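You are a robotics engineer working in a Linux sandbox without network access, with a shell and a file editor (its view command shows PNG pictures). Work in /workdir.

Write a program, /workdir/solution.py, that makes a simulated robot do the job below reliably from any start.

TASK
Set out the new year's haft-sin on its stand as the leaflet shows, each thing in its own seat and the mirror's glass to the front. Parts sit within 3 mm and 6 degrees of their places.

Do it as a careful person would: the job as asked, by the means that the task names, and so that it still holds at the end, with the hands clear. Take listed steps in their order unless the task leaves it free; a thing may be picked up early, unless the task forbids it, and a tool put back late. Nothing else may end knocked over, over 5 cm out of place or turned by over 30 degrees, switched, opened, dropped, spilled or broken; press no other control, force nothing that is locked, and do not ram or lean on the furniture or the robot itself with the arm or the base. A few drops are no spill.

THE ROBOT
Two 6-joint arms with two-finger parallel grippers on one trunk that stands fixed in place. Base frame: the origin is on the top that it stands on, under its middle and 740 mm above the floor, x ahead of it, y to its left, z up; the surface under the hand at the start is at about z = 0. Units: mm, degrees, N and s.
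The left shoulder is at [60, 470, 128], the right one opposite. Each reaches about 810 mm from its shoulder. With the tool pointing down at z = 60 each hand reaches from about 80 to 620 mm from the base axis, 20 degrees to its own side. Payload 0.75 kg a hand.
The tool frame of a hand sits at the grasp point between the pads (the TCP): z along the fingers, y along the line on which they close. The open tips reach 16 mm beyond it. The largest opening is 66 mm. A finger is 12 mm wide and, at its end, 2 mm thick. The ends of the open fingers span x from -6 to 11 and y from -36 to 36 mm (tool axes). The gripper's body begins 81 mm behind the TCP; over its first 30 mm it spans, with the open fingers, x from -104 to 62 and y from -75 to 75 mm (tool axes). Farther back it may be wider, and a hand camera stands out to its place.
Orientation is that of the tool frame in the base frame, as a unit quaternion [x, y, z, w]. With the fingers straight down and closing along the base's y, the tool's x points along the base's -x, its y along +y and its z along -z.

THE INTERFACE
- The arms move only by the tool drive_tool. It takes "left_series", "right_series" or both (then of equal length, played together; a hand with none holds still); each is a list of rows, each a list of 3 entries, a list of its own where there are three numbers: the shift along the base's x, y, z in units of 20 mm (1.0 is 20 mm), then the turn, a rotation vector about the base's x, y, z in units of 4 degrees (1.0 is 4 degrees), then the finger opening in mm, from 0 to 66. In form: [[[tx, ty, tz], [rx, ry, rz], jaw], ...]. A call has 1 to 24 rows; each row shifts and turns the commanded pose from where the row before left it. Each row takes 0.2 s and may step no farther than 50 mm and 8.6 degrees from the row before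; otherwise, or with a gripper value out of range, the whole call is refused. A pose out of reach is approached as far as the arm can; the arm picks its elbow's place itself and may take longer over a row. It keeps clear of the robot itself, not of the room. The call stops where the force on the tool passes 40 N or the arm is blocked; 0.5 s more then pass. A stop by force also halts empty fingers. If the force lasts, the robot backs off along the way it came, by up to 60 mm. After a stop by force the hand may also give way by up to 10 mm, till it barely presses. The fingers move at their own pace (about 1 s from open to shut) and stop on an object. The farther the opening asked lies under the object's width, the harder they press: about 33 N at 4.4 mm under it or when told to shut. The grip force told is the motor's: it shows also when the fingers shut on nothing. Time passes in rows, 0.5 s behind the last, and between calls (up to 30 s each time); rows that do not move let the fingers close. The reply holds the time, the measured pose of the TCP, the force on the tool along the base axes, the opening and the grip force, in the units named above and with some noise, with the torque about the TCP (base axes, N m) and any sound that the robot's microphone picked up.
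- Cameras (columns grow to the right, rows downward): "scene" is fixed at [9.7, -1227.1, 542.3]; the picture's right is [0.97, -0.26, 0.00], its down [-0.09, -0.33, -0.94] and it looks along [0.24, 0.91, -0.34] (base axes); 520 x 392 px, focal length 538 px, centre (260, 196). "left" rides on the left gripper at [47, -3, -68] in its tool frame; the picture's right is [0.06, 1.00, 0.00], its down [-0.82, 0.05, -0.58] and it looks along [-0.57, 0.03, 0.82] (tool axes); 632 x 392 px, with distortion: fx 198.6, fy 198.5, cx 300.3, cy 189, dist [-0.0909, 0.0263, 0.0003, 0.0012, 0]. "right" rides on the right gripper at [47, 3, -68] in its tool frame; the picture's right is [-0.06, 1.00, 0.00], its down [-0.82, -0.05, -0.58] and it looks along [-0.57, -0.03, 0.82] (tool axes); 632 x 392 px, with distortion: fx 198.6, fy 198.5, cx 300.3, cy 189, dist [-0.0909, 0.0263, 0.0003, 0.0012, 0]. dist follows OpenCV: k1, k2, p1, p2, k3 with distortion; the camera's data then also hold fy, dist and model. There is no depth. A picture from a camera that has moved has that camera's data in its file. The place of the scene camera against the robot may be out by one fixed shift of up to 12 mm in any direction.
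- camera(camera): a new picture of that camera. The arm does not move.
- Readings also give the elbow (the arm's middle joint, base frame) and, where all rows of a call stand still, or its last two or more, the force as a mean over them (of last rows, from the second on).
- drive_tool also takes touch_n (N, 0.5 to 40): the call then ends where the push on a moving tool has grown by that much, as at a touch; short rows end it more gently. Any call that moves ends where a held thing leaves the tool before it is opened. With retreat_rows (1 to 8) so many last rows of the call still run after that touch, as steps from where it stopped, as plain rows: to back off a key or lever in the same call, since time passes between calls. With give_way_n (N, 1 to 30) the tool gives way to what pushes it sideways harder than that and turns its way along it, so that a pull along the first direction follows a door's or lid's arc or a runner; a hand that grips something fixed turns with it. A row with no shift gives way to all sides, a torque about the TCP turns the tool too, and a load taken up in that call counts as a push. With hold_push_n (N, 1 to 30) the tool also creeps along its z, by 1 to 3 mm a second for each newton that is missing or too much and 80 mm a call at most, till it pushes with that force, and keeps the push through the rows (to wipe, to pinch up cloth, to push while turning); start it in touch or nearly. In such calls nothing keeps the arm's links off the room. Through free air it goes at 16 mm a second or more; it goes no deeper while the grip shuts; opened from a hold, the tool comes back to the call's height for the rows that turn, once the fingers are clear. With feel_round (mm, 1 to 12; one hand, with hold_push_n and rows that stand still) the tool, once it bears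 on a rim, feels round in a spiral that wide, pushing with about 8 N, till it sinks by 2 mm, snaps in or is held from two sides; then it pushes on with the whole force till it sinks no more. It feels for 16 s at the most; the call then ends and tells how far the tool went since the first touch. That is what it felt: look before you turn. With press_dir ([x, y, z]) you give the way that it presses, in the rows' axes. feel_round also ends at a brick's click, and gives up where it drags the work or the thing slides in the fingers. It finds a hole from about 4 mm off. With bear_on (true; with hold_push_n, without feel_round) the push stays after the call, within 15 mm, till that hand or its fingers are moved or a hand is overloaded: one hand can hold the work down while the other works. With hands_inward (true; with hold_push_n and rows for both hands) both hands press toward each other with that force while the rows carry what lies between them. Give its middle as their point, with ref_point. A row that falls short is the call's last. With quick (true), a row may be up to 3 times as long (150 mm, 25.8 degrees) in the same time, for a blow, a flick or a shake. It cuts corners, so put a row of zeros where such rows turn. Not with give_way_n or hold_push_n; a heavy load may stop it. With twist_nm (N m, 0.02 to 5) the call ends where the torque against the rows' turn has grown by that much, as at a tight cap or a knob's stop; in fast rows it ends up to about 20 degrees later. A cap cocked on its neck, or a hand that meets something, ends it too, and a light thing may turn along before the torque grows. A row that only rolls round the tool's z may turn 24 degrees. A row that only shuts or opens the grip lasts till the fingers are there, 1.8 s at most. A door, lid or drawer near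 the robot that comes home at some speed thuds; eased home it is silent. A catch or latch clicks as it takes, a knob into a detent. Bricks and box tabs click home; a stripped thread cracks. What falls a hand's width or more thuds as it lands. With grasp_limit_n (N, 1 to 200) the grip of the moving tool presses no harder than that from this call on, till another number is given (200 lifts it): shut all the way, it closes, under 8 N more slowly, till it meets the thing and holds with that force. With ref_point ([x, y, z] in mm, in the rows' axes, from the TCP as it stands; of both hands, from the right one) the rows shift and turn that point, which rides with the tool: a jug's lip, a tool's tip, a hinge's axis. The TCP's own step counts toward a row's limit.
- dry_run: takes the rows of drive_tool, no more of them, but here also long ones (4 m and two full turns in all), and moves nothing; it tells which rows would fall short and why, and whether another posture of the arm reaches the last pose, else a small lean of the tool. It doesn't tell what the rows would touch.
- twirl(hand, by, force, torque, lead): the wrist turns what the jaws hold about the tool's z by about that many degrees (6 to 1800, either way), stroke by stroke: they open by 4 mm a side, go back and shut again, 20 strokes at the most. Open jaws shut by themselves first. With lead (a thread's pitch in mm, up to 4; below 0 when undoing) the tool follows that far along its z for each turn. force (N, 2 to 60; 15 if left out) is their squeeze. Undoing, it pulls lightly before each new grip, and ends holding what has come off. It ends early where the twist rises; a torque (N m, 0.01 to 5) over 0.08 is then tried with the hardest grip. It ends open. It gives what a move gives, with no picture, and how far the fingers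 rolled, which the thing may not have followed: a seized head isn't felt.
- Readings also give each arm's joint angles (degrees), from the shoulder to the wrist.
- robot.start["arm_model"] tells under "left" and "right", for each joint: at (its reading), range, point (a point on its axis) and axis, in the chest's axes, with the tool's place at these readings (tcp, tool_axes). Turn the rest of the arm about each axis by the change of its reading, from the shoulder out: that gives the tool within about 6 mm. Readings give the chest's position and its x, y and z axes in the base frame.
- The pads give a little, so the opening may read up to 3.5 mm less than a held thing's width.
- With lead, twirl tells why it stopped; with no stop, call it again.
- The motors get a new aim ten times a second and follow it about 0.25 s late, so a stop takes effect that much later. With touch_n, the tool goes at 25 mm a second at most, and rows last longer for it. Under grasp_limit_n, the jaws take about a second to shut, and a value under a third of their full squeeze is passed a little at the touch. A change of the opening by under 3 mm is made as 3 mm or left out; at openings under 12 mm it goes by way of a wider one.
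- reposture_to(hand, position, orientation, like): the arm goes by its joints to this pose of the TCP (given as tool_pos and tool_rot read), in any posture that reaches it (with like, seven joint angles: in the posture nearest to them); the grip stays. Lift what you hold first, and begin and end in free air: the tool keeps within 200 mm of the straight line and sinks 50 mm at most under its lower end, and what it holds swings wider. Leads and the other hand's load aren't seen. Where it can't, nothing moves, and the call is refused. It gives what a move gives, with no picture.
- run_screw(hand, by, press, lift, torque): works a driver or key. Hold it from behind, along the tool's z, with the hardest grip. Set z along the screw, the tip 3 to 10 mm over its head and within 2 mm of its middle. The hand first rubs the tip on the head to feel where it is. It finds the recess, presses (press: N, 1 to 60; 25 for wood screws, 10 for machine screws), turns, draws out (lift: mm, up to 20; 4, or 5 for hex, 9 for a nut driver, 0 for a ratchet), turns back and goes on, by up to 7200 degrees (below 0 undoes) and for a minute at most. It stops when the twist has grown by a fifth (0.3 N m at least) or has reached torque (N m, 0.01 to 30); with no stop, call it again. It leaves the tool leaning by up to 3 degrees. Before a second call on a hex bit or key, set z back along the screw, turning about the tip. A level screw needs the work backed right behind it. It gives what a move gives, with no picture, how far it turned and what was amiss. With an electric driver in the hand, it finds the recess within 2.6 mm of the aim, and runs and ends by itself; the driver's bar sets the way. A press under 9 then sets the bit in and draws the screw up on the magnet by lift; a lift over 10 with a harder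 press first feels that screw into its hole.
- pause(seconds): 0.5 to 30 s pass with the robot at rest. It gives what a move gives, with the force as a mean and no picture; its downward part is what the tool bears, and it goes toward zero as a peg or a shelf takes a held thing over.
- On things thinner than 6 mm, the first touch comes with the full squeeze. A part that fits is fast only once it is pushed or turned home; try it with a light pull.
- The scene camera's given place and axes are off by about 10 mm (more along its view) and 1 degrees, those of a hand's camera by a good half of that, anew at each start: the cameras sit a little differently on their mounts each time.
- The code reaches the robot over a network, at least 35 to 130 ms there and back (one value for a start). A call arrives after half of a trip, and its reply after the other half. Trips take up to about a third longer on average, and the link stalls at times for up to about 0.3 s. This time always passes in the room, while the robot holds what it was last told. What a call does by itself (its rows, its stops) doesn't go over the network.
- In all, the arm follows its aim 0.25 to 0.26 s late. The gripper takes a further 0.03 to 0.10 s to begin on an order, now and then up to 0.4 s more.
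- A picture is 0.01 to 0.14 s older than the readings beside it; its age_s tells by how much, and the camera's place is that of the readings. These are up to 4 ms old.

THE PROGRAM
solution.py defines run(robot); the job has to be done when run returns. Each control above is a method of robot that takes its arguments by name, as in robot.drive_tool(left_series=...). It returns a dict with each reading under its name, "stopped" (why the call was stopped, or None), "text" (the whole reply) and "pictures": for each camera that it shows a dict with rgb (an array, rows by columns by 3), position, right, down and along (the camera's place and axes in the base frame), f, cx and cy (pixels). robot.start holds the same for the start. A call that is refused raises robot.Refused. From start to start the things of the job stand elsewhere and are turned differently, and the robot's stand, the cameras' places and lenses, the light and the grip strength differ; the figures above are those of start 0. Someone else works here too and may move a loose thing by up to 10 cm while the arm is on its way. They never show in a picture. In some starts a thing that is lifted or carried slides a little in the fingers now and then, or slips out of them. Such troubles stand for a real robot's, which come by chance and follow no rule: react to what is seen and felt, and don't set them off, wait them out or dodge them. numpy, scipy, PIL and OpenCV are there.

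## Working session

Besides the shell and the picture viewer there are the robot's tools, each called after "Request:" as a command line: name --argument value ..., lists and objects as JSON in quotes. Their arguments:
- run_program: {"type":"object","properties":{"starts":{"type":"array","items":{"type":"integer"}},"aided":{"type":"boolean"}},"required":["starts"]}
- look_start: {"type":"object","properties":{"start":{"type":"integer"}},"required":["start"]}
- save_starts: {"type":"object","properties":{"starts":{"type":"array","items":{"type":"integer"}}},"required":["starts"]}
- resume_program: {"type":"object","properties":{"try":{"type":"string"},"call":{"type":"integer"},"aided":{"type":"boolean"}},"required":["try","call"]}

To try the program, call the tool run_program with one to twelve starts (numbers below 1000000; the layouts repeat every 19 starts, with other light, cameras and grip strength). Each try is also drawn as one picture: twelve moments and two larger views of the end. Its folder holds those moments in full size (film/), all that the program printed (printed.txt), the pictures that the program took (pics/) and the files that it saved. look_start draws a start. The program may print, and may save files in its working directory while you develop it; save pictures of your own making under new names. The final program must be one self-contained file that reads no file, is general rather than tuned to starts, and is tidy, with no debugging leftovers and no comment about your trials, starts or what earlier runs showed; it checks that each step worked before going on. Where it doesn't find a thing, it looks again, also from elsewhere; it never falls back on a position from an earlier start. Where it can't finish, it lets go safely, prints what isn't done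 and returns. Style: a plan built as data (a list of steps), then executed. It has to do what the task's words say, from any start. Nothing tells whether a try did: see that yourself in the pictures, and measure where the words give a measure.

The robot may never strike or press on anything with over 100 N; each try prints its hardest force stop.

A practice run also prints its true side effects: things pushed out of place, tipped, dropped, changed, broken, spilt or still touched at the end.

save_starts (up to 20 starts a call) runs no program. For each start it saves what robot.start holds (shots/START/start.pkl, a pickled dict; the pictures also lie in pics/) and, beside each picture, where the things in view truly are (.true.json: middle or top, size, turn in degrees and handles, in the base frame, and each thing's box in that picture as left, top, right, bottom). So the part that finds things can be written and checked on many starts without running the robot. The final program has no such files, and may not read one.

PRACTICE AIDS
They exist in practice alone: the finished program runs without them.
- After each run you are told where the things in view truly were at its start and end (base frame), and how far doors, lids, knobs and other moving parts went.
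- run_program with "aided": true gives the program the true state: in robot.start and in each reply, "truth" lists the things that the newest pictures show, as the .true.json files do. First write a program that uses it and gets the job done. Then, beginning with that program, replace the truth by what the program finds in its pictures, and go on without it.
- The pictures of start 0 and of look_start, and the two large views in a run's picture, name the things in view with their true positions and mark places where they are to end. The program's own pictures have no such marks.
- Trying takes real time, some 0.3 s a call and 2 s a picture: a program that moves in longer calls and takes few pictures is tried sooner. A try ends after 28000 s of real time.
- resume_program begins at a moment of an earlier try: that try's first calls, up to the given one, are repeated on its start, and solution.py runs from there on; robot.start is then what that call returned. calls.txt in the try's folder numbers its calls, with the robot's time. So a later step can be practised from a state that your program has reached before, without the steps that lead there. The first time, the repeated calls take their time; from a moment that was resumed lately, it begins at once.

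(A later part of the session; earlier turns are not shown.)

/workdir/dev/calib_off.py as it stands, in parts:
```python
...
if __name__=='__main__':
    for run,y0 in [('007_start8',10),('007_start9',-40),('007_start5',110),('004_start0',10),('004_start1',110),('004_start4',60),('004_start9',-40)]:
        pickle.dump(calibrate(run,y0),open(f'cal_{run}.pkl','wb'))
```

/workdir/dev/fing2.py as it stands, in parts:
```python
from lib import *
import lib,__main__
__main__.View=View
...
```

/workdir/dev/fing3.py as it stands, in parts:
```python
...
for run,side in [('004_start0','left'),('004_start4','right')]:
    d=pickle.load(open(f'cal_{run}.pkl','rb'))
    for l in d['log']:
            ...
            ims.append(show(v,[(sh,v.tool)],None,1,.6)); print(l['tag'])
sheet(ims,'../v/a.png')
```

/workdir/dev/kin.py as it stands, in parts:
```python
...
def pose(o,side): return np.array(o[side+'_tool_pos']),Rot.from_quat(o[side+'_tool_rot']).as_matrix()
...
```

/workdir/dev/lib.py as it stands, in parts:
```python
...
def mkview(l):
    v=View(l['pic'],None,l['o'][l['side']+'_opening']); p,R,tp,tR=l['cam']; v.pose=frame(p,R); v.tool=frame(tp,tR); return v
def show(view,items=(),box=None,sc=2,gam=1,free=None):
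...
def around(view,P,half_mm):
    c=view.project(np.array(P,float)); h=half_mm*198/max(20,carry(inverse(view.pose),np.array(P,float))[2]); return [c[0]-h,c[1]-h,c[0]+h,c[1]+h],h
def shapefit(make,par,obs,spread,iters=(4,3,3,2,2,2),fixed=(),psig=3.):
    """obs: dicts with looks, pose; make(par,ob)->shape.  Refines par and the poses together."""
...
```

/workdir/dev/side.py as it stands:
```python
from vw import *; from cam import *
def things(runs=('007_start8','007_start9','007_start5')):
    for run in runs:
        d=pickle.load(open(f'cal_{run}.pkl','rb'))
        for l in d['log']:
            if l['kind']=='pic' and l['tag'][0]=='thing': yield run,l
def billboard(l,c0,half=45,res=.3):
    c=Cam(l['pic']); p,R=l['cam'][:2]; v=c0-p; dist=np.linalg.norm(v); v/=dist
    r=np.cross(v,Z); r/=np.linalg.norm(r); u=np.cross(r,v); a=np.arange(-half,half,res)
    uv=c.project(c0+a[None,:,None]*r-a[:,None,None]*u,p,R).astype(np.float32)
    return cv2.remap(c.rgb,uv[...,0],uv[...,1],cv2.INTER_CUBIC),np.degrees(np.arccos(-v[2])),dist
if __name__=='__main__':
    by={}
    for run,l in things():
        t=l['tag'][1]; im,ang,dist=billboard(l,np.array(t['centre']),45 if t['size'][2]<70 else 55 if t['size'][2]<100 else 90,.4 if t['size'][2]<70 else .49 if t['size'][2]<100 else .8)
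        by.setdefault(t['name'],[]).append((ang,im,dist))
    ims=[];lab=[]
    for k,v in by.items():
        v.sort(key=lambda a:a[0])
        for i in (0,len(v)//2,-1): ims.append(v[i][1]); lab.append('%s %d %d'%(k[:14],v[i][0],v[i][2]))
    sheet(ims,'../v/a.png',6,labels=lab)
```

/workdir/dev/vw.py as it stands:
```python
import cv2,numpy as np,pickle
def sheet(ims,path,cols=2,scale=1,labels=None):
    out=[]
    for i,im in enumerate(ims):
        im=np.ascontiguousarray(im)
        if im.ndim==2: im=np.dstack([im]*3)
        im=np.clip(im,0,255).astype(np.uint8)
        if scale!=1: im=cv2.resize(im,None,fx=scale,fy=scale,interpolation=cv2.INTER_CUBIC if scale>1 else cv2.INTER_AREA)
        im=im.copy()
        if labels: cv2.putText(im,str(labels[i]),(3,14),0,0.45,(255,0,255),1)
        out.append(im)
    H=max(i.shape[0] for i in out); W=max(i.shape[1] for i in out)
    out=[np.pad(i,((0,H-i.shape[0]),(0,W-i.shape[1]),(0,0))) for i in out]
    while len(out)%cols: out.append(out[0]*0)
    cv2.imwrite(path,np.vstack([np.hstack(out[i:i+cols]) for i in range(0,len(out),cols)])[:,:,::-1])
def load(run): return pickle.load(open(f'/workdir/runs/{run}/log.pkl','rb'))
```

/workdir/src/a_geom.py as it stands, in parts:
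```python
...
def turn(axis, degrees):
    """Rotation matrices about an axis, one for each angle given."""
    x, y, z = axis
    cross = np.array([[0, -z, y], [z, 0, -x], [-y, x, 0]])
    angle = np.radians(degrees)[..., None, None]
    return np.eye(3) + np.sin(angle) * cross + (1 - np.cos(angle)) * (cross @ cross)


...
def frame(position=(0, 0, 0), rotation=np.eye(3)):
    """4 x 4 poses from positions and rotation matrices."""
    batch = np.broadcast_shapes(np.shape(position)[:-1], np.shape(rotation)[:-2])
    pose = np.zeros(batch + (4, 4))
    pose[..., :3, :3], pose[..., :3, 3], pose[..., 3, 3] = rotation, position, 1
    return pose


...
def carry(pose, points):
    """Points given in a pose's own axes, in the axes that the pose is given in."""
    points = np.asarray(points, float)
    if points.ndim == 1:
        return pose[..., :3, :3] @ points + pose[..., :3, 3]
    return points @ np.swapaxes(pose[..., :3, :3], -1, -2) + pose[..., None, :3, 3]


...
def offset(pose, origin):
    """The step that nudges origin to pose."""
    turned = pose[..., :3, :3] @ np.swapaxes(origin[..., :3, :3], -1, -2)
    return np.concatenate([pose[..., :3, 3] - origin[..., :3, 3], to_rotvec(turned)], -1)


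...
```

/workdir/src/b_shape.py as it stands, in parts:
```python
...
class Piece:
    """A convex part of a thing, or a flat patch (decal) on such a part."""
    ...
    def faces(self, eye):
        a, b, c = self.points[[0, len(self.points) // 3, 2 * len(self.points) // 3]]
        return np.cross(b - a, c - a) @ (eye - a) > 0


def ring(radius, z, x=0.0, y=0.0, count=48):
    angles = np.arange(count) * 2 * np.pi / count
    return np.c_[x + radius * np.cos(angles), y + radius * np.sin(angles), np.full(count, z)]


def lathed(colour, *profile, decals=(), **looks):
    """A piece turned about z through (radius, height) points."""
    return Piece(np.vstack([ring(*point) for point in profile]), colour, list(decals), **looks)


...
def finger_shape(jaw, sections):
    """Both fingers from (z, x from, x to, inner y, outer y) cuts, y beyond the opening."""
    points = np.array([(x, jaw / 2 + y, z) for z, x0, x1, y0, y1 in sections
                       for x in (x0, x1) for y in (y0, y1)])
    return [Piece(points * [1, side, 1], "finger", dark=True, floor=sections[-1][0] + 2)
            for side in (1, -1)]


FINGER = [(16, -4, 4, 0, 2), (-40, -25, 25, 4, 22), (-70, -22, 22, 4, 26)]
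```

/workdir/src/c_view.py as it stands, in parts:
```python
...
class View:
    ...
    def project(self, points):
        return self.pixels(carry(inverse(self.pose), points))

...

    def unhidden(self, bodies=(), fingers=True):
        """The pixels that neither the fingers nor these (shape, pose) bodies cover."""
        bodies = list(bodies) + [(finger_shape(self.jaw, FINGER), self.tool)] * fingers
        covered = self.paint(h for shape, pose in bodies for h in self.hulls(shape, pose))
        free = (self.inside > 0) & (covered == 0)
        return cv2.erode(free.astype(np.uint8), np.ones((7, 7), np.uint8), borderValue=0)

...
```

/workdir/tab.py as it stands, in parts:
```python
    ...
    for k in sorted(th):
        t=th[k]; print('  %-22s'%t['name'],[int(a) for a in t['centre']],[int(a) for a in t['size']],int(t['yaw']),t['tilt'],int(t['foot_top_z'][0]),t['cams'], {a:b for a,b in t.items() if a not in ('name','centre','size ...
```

View /workdir/v/a.png

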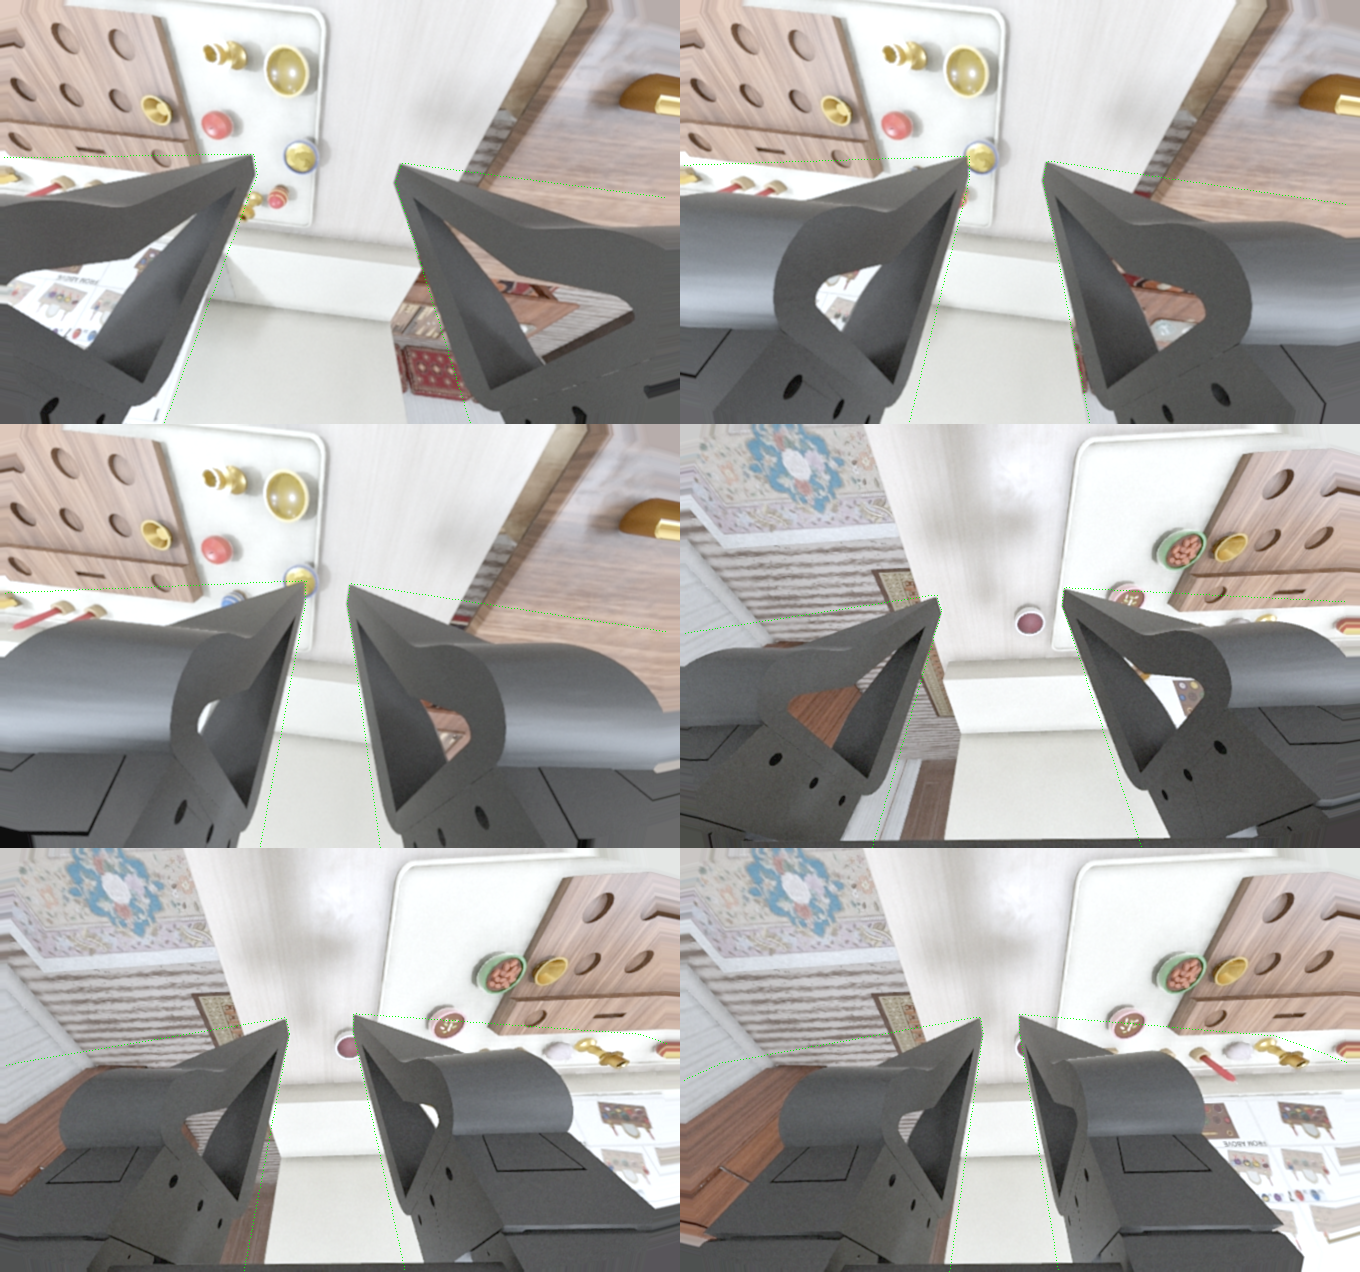

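```bash
cd /workdir/dev && python - <<'EOF'
s=open('../src/b_shape.py').read()
s=s[:s.index("FINGER = [")]+'''FINGERTIP = [(14.7, -1.0, 8.8, 0, 1.7), (-20, -13.9, 15.6, 3.6, 17.5)]
FINGER_PARTS = [[FINGERTIP[0], (-36, -19.8, 19, 5.2, 25)],
                [(-32, -19, 19, 4.8, 25), (-45, -24, 26, 5, 45), (-75, -34, 26, 6, 50)]]
'''
open('../src/b_shape.py','w').write(s)
s=open('../src/c_view.py').read()
s=s.replace("bodies = list(bodies) + [(finger_shape(self.jaw, FINGER), self.tool)] * fingers","bodies = list(bodies) + [(finger_shape(self.jaw, part), self.tool) for part in FINGER_PARTS]").replace("def unhidden(self, bodies=(), fingers=True):","def unhidden(self, bodies=()):")
open('../src/c_view.py','w').write(s)
EOF
python side.py
```

```text
(no output)
```

View /workdir/v/a.png

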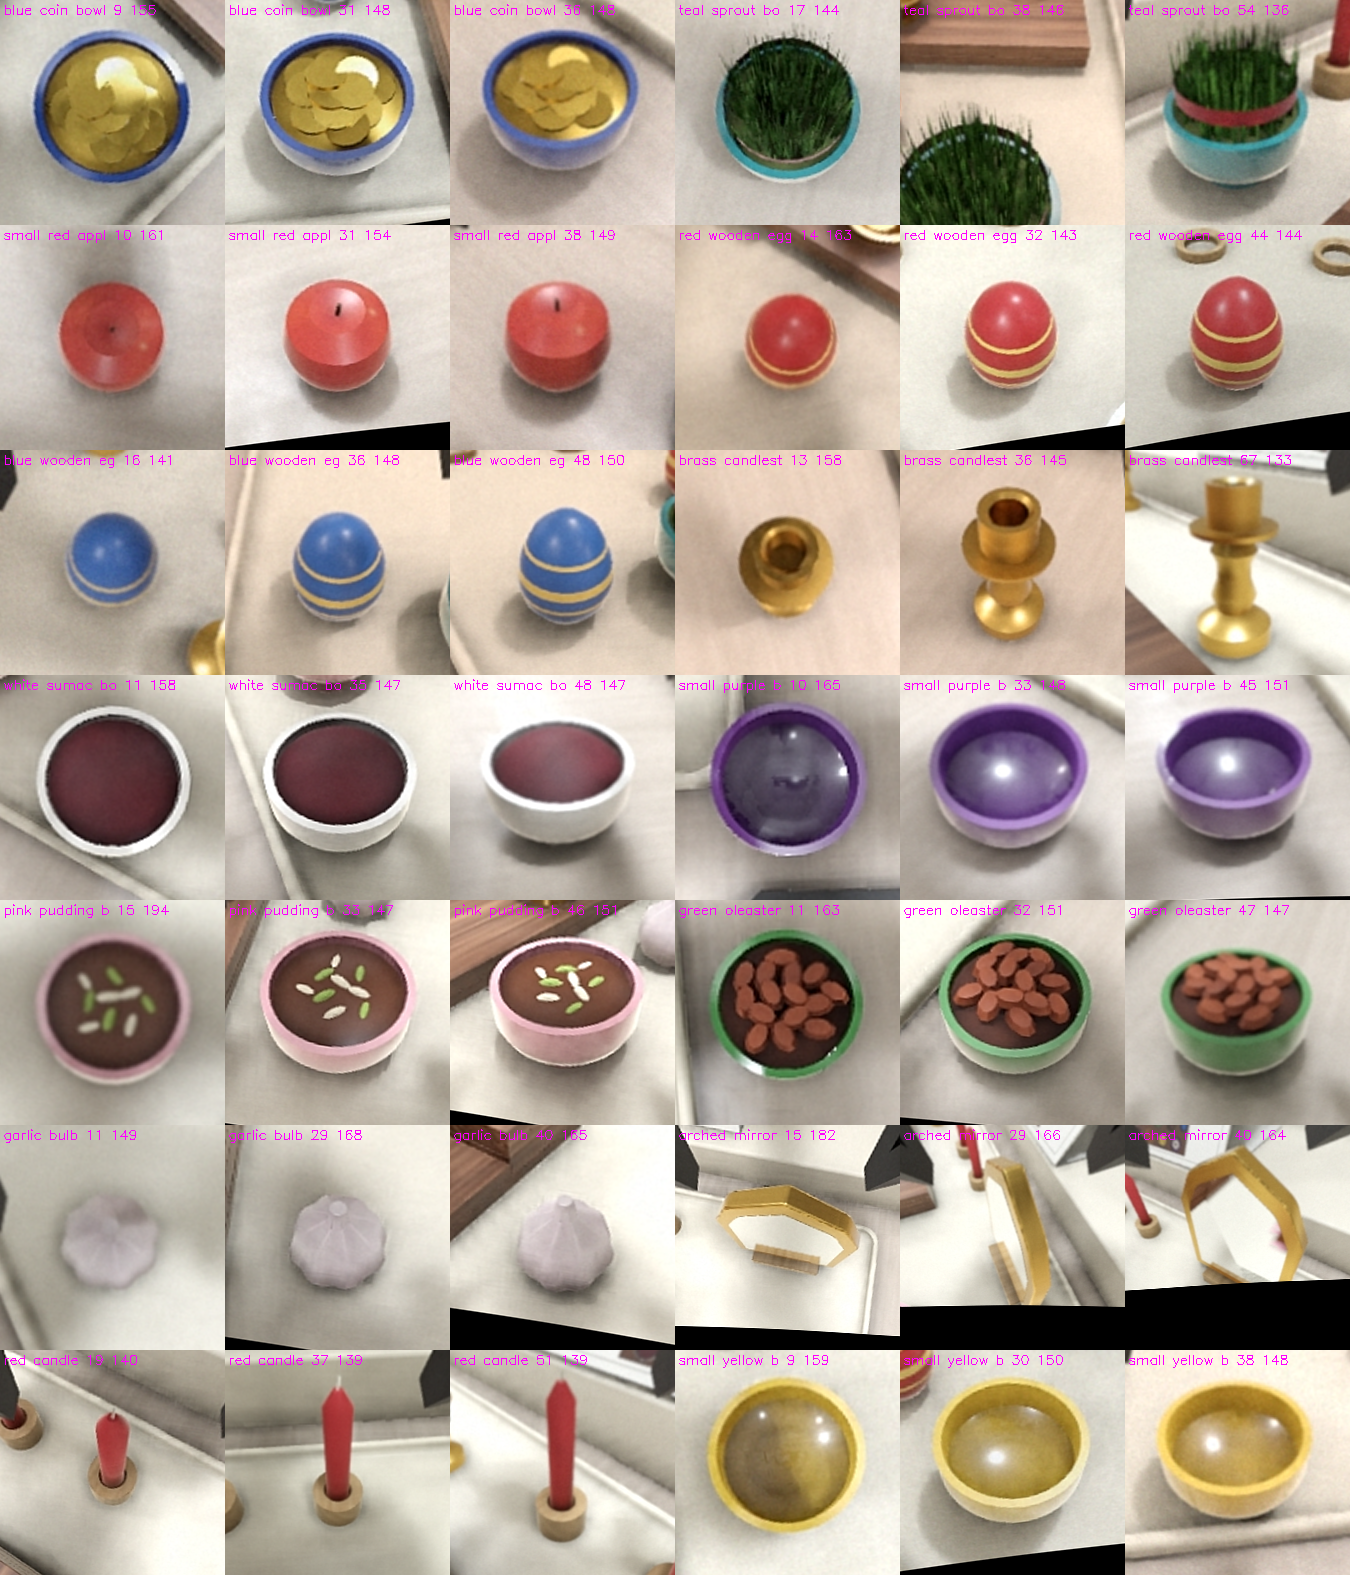

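```bash
cd /workdir/dev && cat > prof.py <<'EOF'
from lib import *
import sys
def gather(names):
    obs={}
    for run in ('007_start8','007_start9','007_start5'):
        d=pickle.load(open(f'cal_{run}.pkl','rb'))
        for l in d['log']:
            if l['kind']=='pic' and l['tag'][0]=='thing':
                t=l['tag'][1]
                if not any(n in t['name'] for n in names) or t['tilt']>2 or(run=='007_start8' and 'sprout' in t['name']): continue
                v=mkview(l); k=(run,t['name'],tuple(t['centre']),l['side'])
                obs.setdefault(k,dict(name=t['name'],t=t,pose=frame([*t['centre'][:2],t['foot_top_z'][0]],turn(Z,t['yaw']+90)),looks=[]))['looks'].append((v,v.unhidden()))
    return list(obs.values())
def look(make,par,obs,n=6,half=40,h=20):
    ims=[]; L=[(ob,v) for ob in obs for v,f in ob['looks']]
    L.sort(key=lambda a:(a[1].pose[:3,3]-a[0]['pose'][:3,3])[2]/length(a[1].pose[:3,3]-a[0]['pose'][:3,3]))
    for i in np.linspace(0,len(L)-1,n).astype(int):
        ob,v=L[i]; box,hh=around(v,carry(ob['pose'],[0,0,h]),half); ims.append(show(v,[(make(par,ob),ob['pose'])],box,110/hh)[:220,:220])
    return ims
def report(obs): 
    E=np.array([offset(o['pose'],o['anchor']) for o in obs]); print('  n',len(obs),'mean',E.mean(0),'sd',E.std(0))
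SP=(1,1,.4,.3,.3,.01)
def bowl(p,ob):
    b=[lathed('a',(p['r4'],5),(p['r12'],13),(p['R'],p['zc']),(p['R'],p['H']),decals=[Piece(ring(p['R'],p['H']),'a'),Piece(ring(p['ri'],p['H']),'b')])]
    return b
def egg(p,ob):
    zs=[0,4,10,17,25,33,40,45,p['H']]; rs=[p['r%d'%i] for i in range(8)]+[2]; cuts=[0,p['c1'],p['c2'],p['c3'],p['c4'],p['H']]
    return [lathed('a',*[(np.interp(z,zs,rs),z) for z in [a]+[z for z in zs if a<z<b]+[b]]) for a,b in zip(cuts,cuts[1:])]
def apple(p,ob): return [lathed('a',(9,0),(p['r1'],8),(p['r2'],p['z2']),(p['r3'],p['z3']),(p['r4'],p['z4']))]
def garlic(p,ob): return [lathed('a',(10,0),(p['r1'],6),(p['r2'],p['z2']),(p['r3'],22),(p['r4'],29)),lathed('a',(p['r4'],29),(p['r5'],p['H']),crisp=False)]
def stick(p,ob): return [lathed('a',(p['rb'],0),(p['rb'],p['zb']),(7,p['zb2'])),lathed('a',(p['s1'],13),(p['s2'],22),(p['s3'],42),crisp=False),lathed('a',(p['rp'],p['zp']-2),(p['rp'],p['zp'])),lathed('a',(p['rt'],p['zp']),(p['rt'],p['H']),decals=[Piece(ring(p['ri'],p['H']),'b')])]
def candle(p,ob): return [lathed('a',(p['rh'],0),(p['rh'],p['zh'])),lathed('a',(p['r0'],p['zh']),(p['r'],p['z1']),(p['r2'],p['z2']))]
def mirror(p,ob):
    out=[(p['w'],p['z0']),(p['w'],p['z1']),(p['w2'],p['z2']),(0,p['H'])]; out=out+[(-y,z) for y,z in out[-2::-1]]
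    gl=[(p['gw'],p['gz0']),(p['gw'],p['gz1']),(p['gw2'],p['gz2']),(0,p['gH'])]; gl=gl+[(-y,z) for y,z in gl[-2::-1]]
    return [Piece(np.array([(x,y,z) for x in(-p['t'],p['t']) for y,z in out]),'a',[Piece(np.array([(-p['t'],y,z) for y,z in gl[::-1]]),'b')])]
J={'bowl':(['coin','sumac','purple','pudding','oleaster','yellow'],bowl,dict(r4=18,r12=25,R=28.5,zc=22,H=34,ri=25),40,20),
'egg':(['egg'],egg,dict(r0=7,r1=12,r2=17,r3=19,r4=18.5,r5=16,r6=11.5,r7=6.5,H=48,c1=19,c2=22.5,c3=30,c4=31.5),32,24),
'apple':(['apple'],apple,dict(r1=17.5,r2=21.5,z2=17,r3=20.5,z3=25,r4=11,z4=34),32,20),
'garlic':(['garlic'],garlic,dict(r1=17,r2=19.5,z2=13,r3=16,r4=7,r5=3.5,H=40),32,20),
'stick':(['stick'],stick,dict(rb=15,zb=5,zb2=12,s1=6,s2=8,s3=5.5,rp=17,zp=50,rt=11,H=67,ri=7.5),45,33),
'candle':(['red candle'],candle,dict(rh=12,zh=13,r0=6.5,r=6.5,z1=73,r2=1.5,z2=82),55,43),
'mirror':(['mirror'],mirror,dict(w=50,z0=14,z1=112,w2=33,z2=138,H=150,t=6,gw=43,gz0=21,gz1=110,gw2=28,gz2=132,gH=142),95,80)}
if __name__=='__main__':
    ims=[]
    for k in sys.argv[1:]:
        names,make,par,half,h=J[k]; obs=gather(names); print(k)
        par=shapefit(make,par,obs,SP if k!='mirror' else (1,1,.4,.3,.3,.5),iters=(4,3,3,2,2,2) if k!='mirror' else (8,6,5,4,3,3,2,2)); report(obs); ims+=look(make,par,obs,6,half,h)
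    sheet(ims,'../v/a.png',6)
EOF
time python prof.py bowl egg apple garlic stick candle mirror
```

```text
bowl
share 0.78 med 0.35 r4=18.00(3.0) r12=24.54(0.1) R=28.11(0.0) zc=21.21(0.1) H=34.52(0.1) ri=24.89(0.0)
  n 15 mean [ 0.21  0.1   0.02 -0.01  0.02 -0.  ] sd [0.7  0.27 0.59 0.13 0.17 0.  ]
egg
share 0.40 med 1.15 r0=7.00(3.0) r1=12.00(3.0) r2=16.70(0.1) r3=19.07(0.1) r4=17.30(0.2) r5=16.60(0.1) r6=12.12(0.2) r7=6.56(0.6) H=48.43(0.7) c1=19.79(0.2) c2=20.68(0.2) c3=28.58(0.3) c4=30.87(0.4)
  n 6 mean [ 0.04 -0.1  -0.04 -0.   -0.01  0.  ] sd [0.08 0.17 0.24 0.04 0.07 0.  ]
apple
share 0.62 med 0.67 r1=17.77(0.2) r2=20.90(0.1) z2=16.76(0.6) r3=19.97(0.1) z3=28.27(0.5) r4=11.00(3.0) z4=34.00(3.0)
  n 3 mean [ 0.04 -0.22  0.02  0.02 -0.01 -0.  ] sd [0.82 0.97 0.12 0.02 0.03 0.  ]
garlic
share 0.56 med 0.79 r1=16.36(0.2) r2=19.68(0.1) z2=14.32(0.5) r3=17.76(0.2) r4=6.92(2.9) r5=3.70(0.9) H=40.04(1.2)
  n 3 mean [ 0.   -0.17  0.02 -0.   -0.01 -0.  ] sd [0.34 0.19 0.1  0.01 0.   0.  ]
stick
share 0.42 med 1.09 rb=14.99(0.1) zb=5.29(0.4) zb2=12.59(2.4) s1=7.22(0.8) s2=8.17(0.1) s3=4.53(0.5) rp=16.99(0.1) zp=50.22(0.2) rt=10.81(0.0) H=66.88(0.2) ri=7.09(0.1)
  n 8 mean [-0.01  0.09  0.04 -0.06 -0.07  0.  ] sd [0.73 0.29 0.21 0.08 0.13 0.  ]
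candle
share 0.70 med 0.41 rh=13.48(0.1) zh=11.37(0.5) r0=5.94(0.1) r=6.19(0.0) z1=76.85(0.5) r2=2.10(0.5) z2=83.67(0.6)
  n 6 mean [ 0.23  0.26 -0.07 -0.08  0.04 -0.  ] sd [0.25 0.51 0.13 0.07 0.08 0.  ]
mirror
share 0.54 med 0.80 w=49.15(0.1) z0=15.65(0.4) z1=113.72(0.6) w2=35.70(0.9) z2=131.81(0.8) H=149.00(0.4) t=5.75(0.1) gw=41.44(0.1) gz0=22.14(0.4) gz1=117.12(0.4) gw2=27.26(0.3) gz2=135.05(0.4) gH=138.51(0.4)
  n 3 mean [ 0.13 -0.09  0.02 -0.01 -0.1  -0.08] sd [0.95 0.42 0.36 0.09 0.33 0.1 ]
real	0m14.932s
user	0m14.725s
sys	0m1.246s
```

View /workdir/v/a.png

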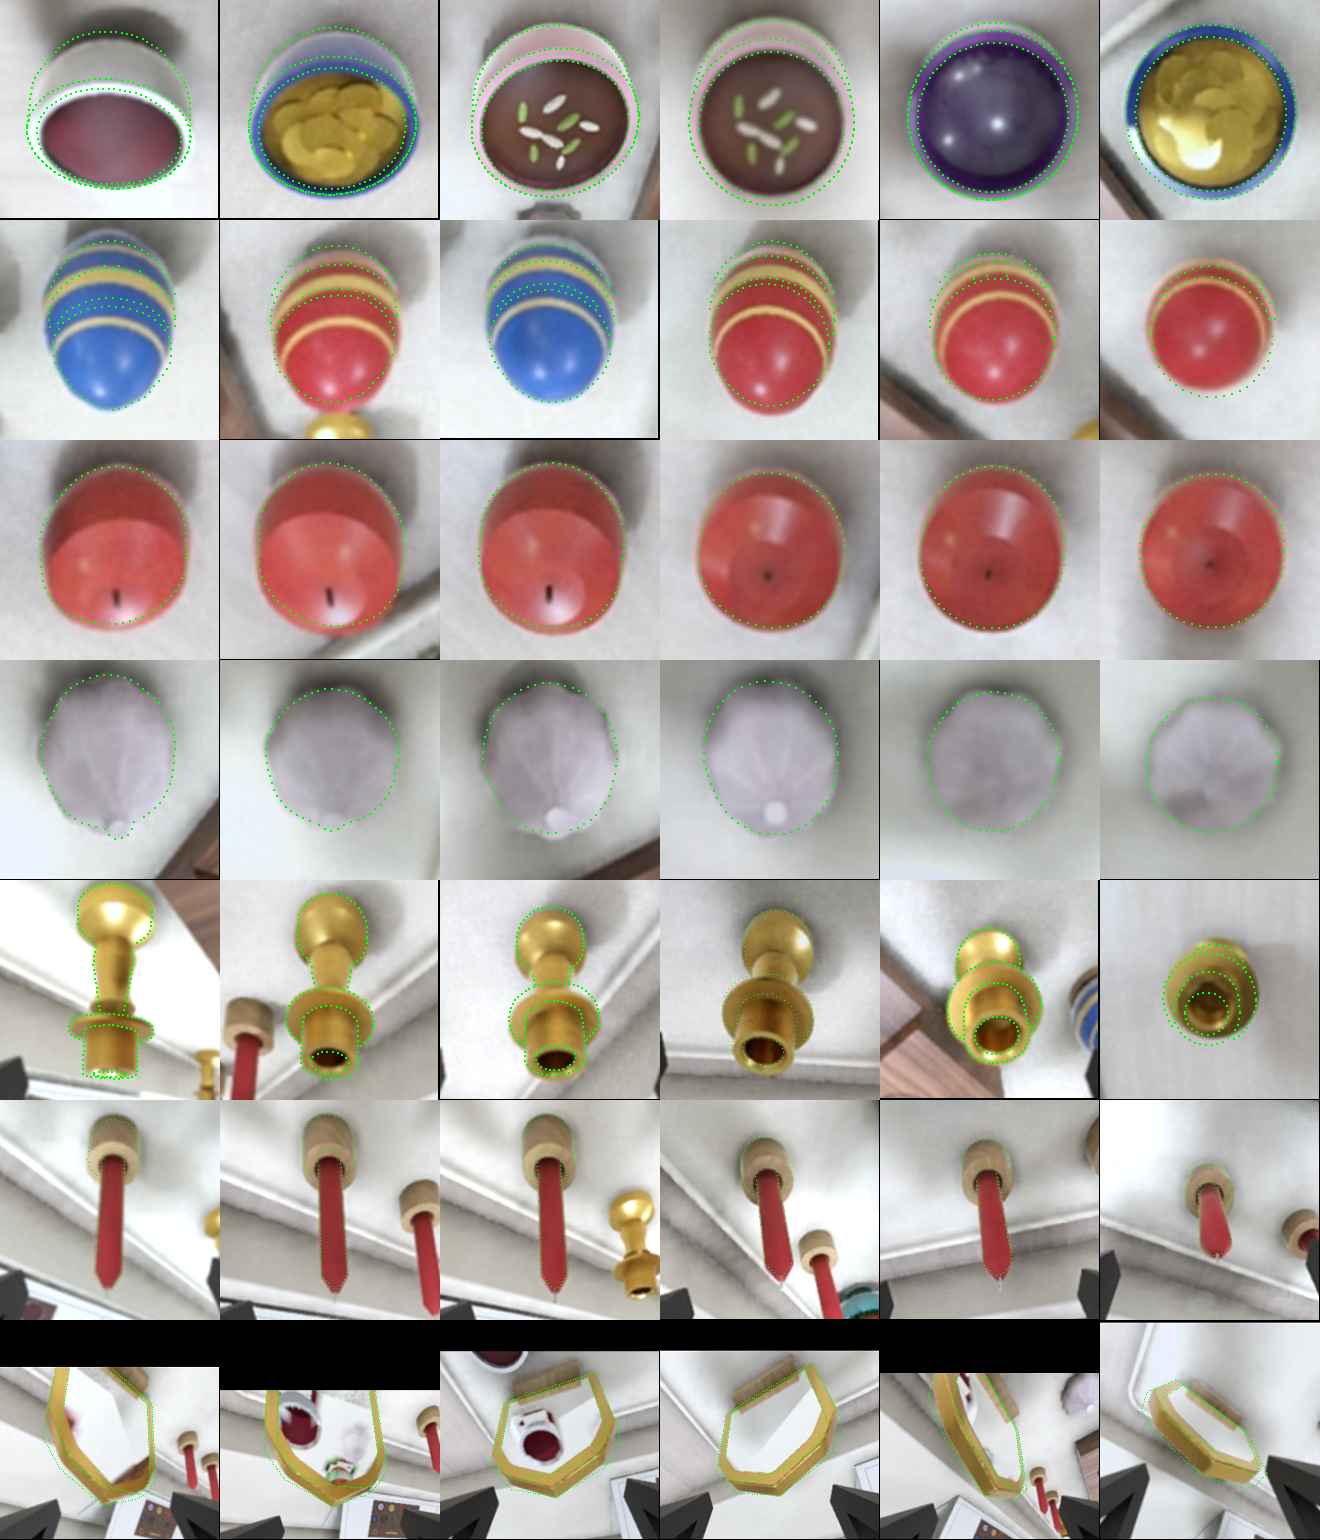

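```bash
cd /workdir/dev && cat > rect.py <<'EOF'
from prof import *
ims=[]
def plane(v,pose,o,a,b,ra,rb,res):
    A=np.arange(*ra,res); B=np.arange(*rb,res)[::-1]
    P=np.array(o,float)+A[None,:,None]*np.array(a)+B[:,None,None]*np.array(b)
    uv=v.project(carry(pose,P.reshape(-1,3))).reshape(P.shape[:2]+(2,)).astype(np.float32)
    im=(cv2.remap(v.rgb,uv,None,cv2.INTER_CUBIC)*200).clip(0,255).astype(np.uint8)
    for z in range(int(rb[0]//10*10+10),int(rb[1]),10):
        r=int((rb[1]-z)/res); im[r,::4]=(0,255,0); cv2.putText(im,str(z),(0,r),0,.35,(0,0,255),1)
    for y in range(int(ra[0]//10*10+10),int(ra[1]),10): im[::4,int((y-ra[0])/res)]=(0,255,0)
    return im
L=[(ob,v) for ob in gather(['mirror']) for v,f in ob['looks']]
L.sort(key=lambda a:-(-(a[1].pose[0,3]-505)/length(a[1].pose[:3,3]-[505,a[0]['pose'][1,3],100])))
for ob,v in L[:2]: ims.append(plane(v,ob['pose'],(-6,0,0),Y,Z,(-60,60),(-10,160),.33))
for names,rr in((['red candle'],13.5),(['stick'],0)):
    L=[(ob,v) for ob in gather(names) for v,f in ob['looks']]
    L.sort(key=lambda a:(a[1].pose[:3,3]-a[0]['pose'][:3,3])[2]/length(a[1].pose[:3,3]-a[0]['pose'][:3,3]))
    ob,v=L[0]; d=v.pose[:3,3]-ob['pose'][:3,3]; d[2]=0; d/=length(d)
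    ims.append(plane(v,frame(ob['pose'][:3,3]),d*rr,np.cross(Z,d),Z,(-25,25),(-10,75),.165))
sheet(ims,'../v/a.png',4)
zs=[0,4,10,17,25,33,40,45,48]; rs=[7,12,16.7,19,18.5,16.3,12,6.5,2]
L=[(ob,v) for ob in gather(['egg']) for v,f in ob['looks']]
L.sort(key=lambda a:(a[1].pose[:3,3]-a[0]['pose'][:3,3])[2]/length(a[1].pose[:3,3]-a[0]['pose'][:3,3]))
z=np.arange(8,44,1.); print(z.astype(int))
for ob,v in L[:6]:
    d=v.pose[:3,3]-ob['pose'][:3,3]; d[2]=0; d/=length(d)
    uv=v.project(ob['pose'][:3,3]+np.interp(z,zs,rs)[:,None]*d+z[:,None]*Z).astype(np.float32)
    c=cv2.remap(v.rgb,uv[None],None,cv2.INTER_LINEAR)[0]; print((c[:,1]*100).astype(int))
EOF
python rect.py
```

```text
[ 8  9 10 11 12 13 14 15 16 17 18 19 20 21 22 23 24 25 26 27 28 29 30 31 32 33 34 35 36 37 38 39 40 41 42 43]
[43 43 43 49 58 69 68 60 51 45 44 45 48 67 81 84 86 79 51 45 46 47 48 48 49 49 86 80 50 54 54 55 56 60 60 61]
[50 50 50 51 58 65 64 57 51 48 53 72 62 48 47 47 46 66 82 82 83 57 44 47 48 50 53 53 65 95 60 57 58 57 59 59]
[41 42 42 40 43 60 68 63 53 48 49 61 52 33 31 29 27 47 75 76 76 44 25 24 24 24 26 25 50 90 37 29 31 31 33 35]
[30 32 34 30 27 25 26 27 30 34 45 51 55 55 47 39 37 41 56 73 78 76 58 43 43 43 46 48 51 80 87 59 54 54 58 63]
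[47 48 49 48 47 47 48 50 54 58 62 63 61 53 41 34 35 46 75 87 87 70 43 34 34 34 34 32 53 93 62 36 34 37 39 44]
[30 32 35 32 29 26 27 28 32 37 50 59 65 66 56 46 46 48 62 81 85 84 66 50 48 49 51 50 53 80 88 57 55 56 59 61]
```

View /workdir/v/a.png

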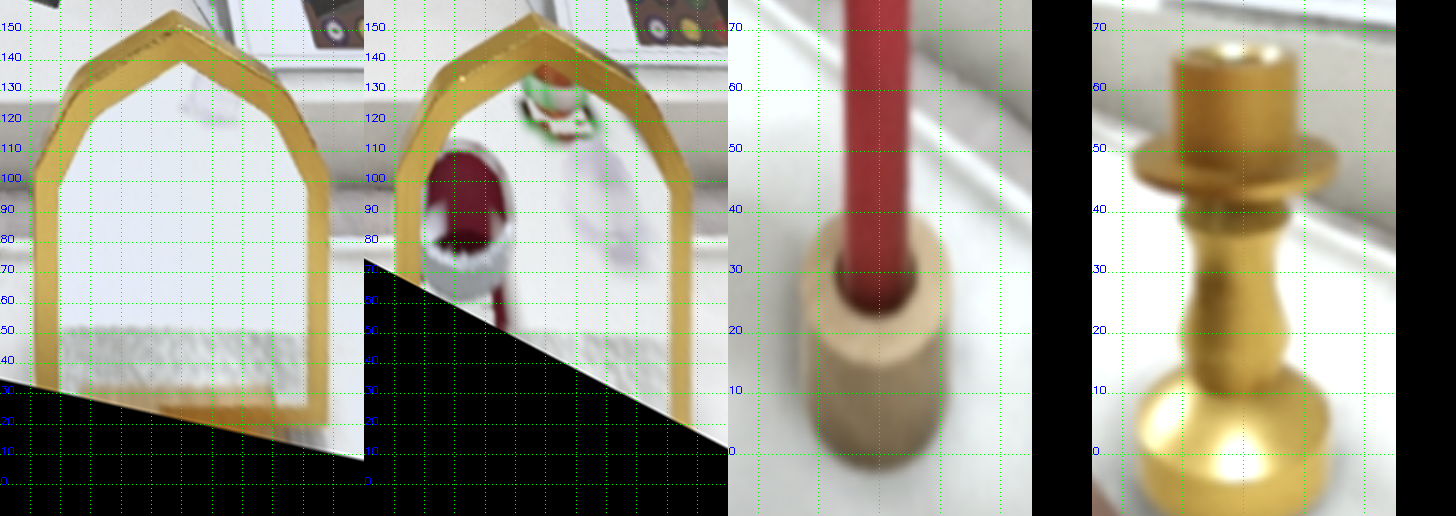

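```bash
cd /workdir/dev && python - <<'EOF'
s=open('prof.py').read()
s=s.replace("c1=19,c2=22.5,c3=30,c4=31.5","c1=24.5,c2=28.5,c3=36,c4=37.5").replace("r2=17,r3=19,r4=18.5,r5=16,r6=11.5,r7=6.5","r2=16,r3=18.7,r4=18.5,r5=16,r6=11.5,r7=6.5")
s=s.replace("r2=21.5,z2=17,r3=20.5,z3=25,r4=11,z4=34","r2=21.5,z2=17,r3=20.5,z3=26,r4=11,z4=38")
s=s.replace("def apple(p,ob): return [lathed('a',(9,0),(p['r1'],8),(p['r2'],p['z2']),(p['r3'],p['z3']),(p['r4'],p['z4']))]","def apple(p,ob): return [lathed('a',(9,0),(p['r1'],8),(p['r2'],p['z2']),(p['r3'],p['z3'])),lathed('a',(p['r3'],p['z3']),(p['r4'],p['z4']))]")
s=s.replace("rh=12,zh=13,r0=6.5,r=6.5,z1=73,r2=1.5,z2=82","rh=13.5,zh=17,r0=6.3,r=6.3,z1=77,r2=1.5,z2=85")
s=s.replace("lathed('a',(p['r0'],p['zh']),(p['r'],p['z1']),(p['r2'],p['z2']))","lathed('a',(p['r0'],p['zh']-4),(p['r'],p['z1']),(p['r2'],p['z2']),floor=20)").replace("(p['rh'],p['zh'])),","(p['rh'],p['zh']),decals=[Piece(ring(p['rh'],p['zh']),'a')]),")
s=s.replace("w=50,z0=14,z1=112,w2=33,z2=138,H=150,t=6,gw=43,gz0=21,gz1=110,gw2=28,gz2=132,gH=142","w=49.5,z0=19,z1=100,w2=35,z2=129,H=150,t=6,gw=41.5,gz0=26,gz1=99,gw2=29,gz2=122,gH=139").replace("for y,z in gl[::-1]","for y,z in gl")
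s=s.replace("lathed('a',(p['s1'],13),(p['s2'],22),(p['s3'],42),crisp=False),","lathed('a',(p['s1'],13),(p['s2'],22),(p['s3'],36),crisp=False),lathed('a',(6,37),(p['s4'],41),(6,46),crisp=False),").replace("s3=5.5,","s3=6.5,s4=9,").replace("(7,p['zb2'])),","(7,p['zb2']),crisp=False),").replace("(p['rp'],p['zp'])),","(p['rp'],p['zp']),crisp=False),").replace("decals=[Piece(ring(p['ri'],p['H']),'b')])]\ndef candle","decals=[Piece(ring(p['ri'],p['H']),'b',dark=True)],crisp=False)]\ndef candle")
s=s.replace("else (8,6,5,4,3,3,2,2)","else (5,4,3,3,2,2)")
open('prof.py','w').write(s)
s=open('../src/b_shape.py').read()
s=s.replace("""        a, b, c = self.points[[0, len(self.points) // 3, 2 * len(self.points) // 3]]
""","""        a, b, c = self.points[np.arange(3) * len(self.points) // 3]
""")
open('../src/b_shape.py','w').write(s)
EOF
time python prof.py egg apple stick candle mirror
```

```text
egg
share 0.58 med 0.70 r0=7.00(3.0) r1=11.33(0.4) r2=15.65(0.1) r3=18.46(0.1) r4=18.82(0.1) r5=16.54(0.2) r6=13.25(0.2) r7=7.35(0.8) H=49.16(0.7) c1=25.52(0.2) c2=29.12(0.2) c3=36.47(0.2) c4=38.14(0.2)
  n 6 mean [ 0.1   0.13 -0.02  0.05 -0.02  0.  ] sd [0.53 0.29 0.38 0.06 0.03 0.  ]
apple
share 0.40 med 1.17 r1=17.12(0.2) r2=20.63(0.2) z2=15.33(0.6) r3=20.84(0.1) z3=26.25(0.4) r4=11.34(1.9) z4=37.82(2.1)
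  n 3 mean [ 0.03 -0.02 -0.   -0.02 -0.01 -0.  ] sd [0.44 0.36 0.25 0.02 0.01 0.  ]
stick
share 0.46 med 0.99 rb=14.95(0.1) zb=5.39(0.4) zb2=12.19(2.3) s1=7.06(0.7) s2=8.20(0.1) s3=5.68(0.3) s4=9.24(0.4) rp=16.92(0.0) zp=51.19(0.2) rt=11.03(0.1) H=66.75(0.2) ri=7.01(0.1)
  n 8 mean [-0.1   0.17  0.11 -0.03 -0.08  0.  ] sd [0.79 0.35 0.43 0.09 0.09 0.  ]
candle
share 0.93 med 0.22 rh=13.99(0.0) zh=17.93(0.1) r0=5.88(0.1) r=6.19(0.0) z1=77.50(0.3) r2=2.41(0.2) z2=85.27(0.3)
  n 6 mean [-0.1  -0.02  0.07  0.03 -0.03  0.  ] sd [0.85 0.28 0.58 0.05 0.05 0.  ]
mirror
share 0.82 med 0.37 w=49.68(0.1) z0=17.76(0.5) z1=99.82(0.4) w2=35.40(0.2) z2=128.07(0.3) H=149.83(0.3) t=5.11(0.1) gw=41.50(3.0) gz0=26.00(3.0) gz1=99.00(3.0) gw2=29.00(3.0) gz2=122.00(3.0) gH=139.00(3.0)
  n 3 mean [ 0.23 -0.21 -0.01 -0.04 -0.02  0.06] sd [0.28 0.27 0.86 0.05 0.39 0.01]
real	0m11.379s
user	0m11.407s
sys	0m0.660s
```

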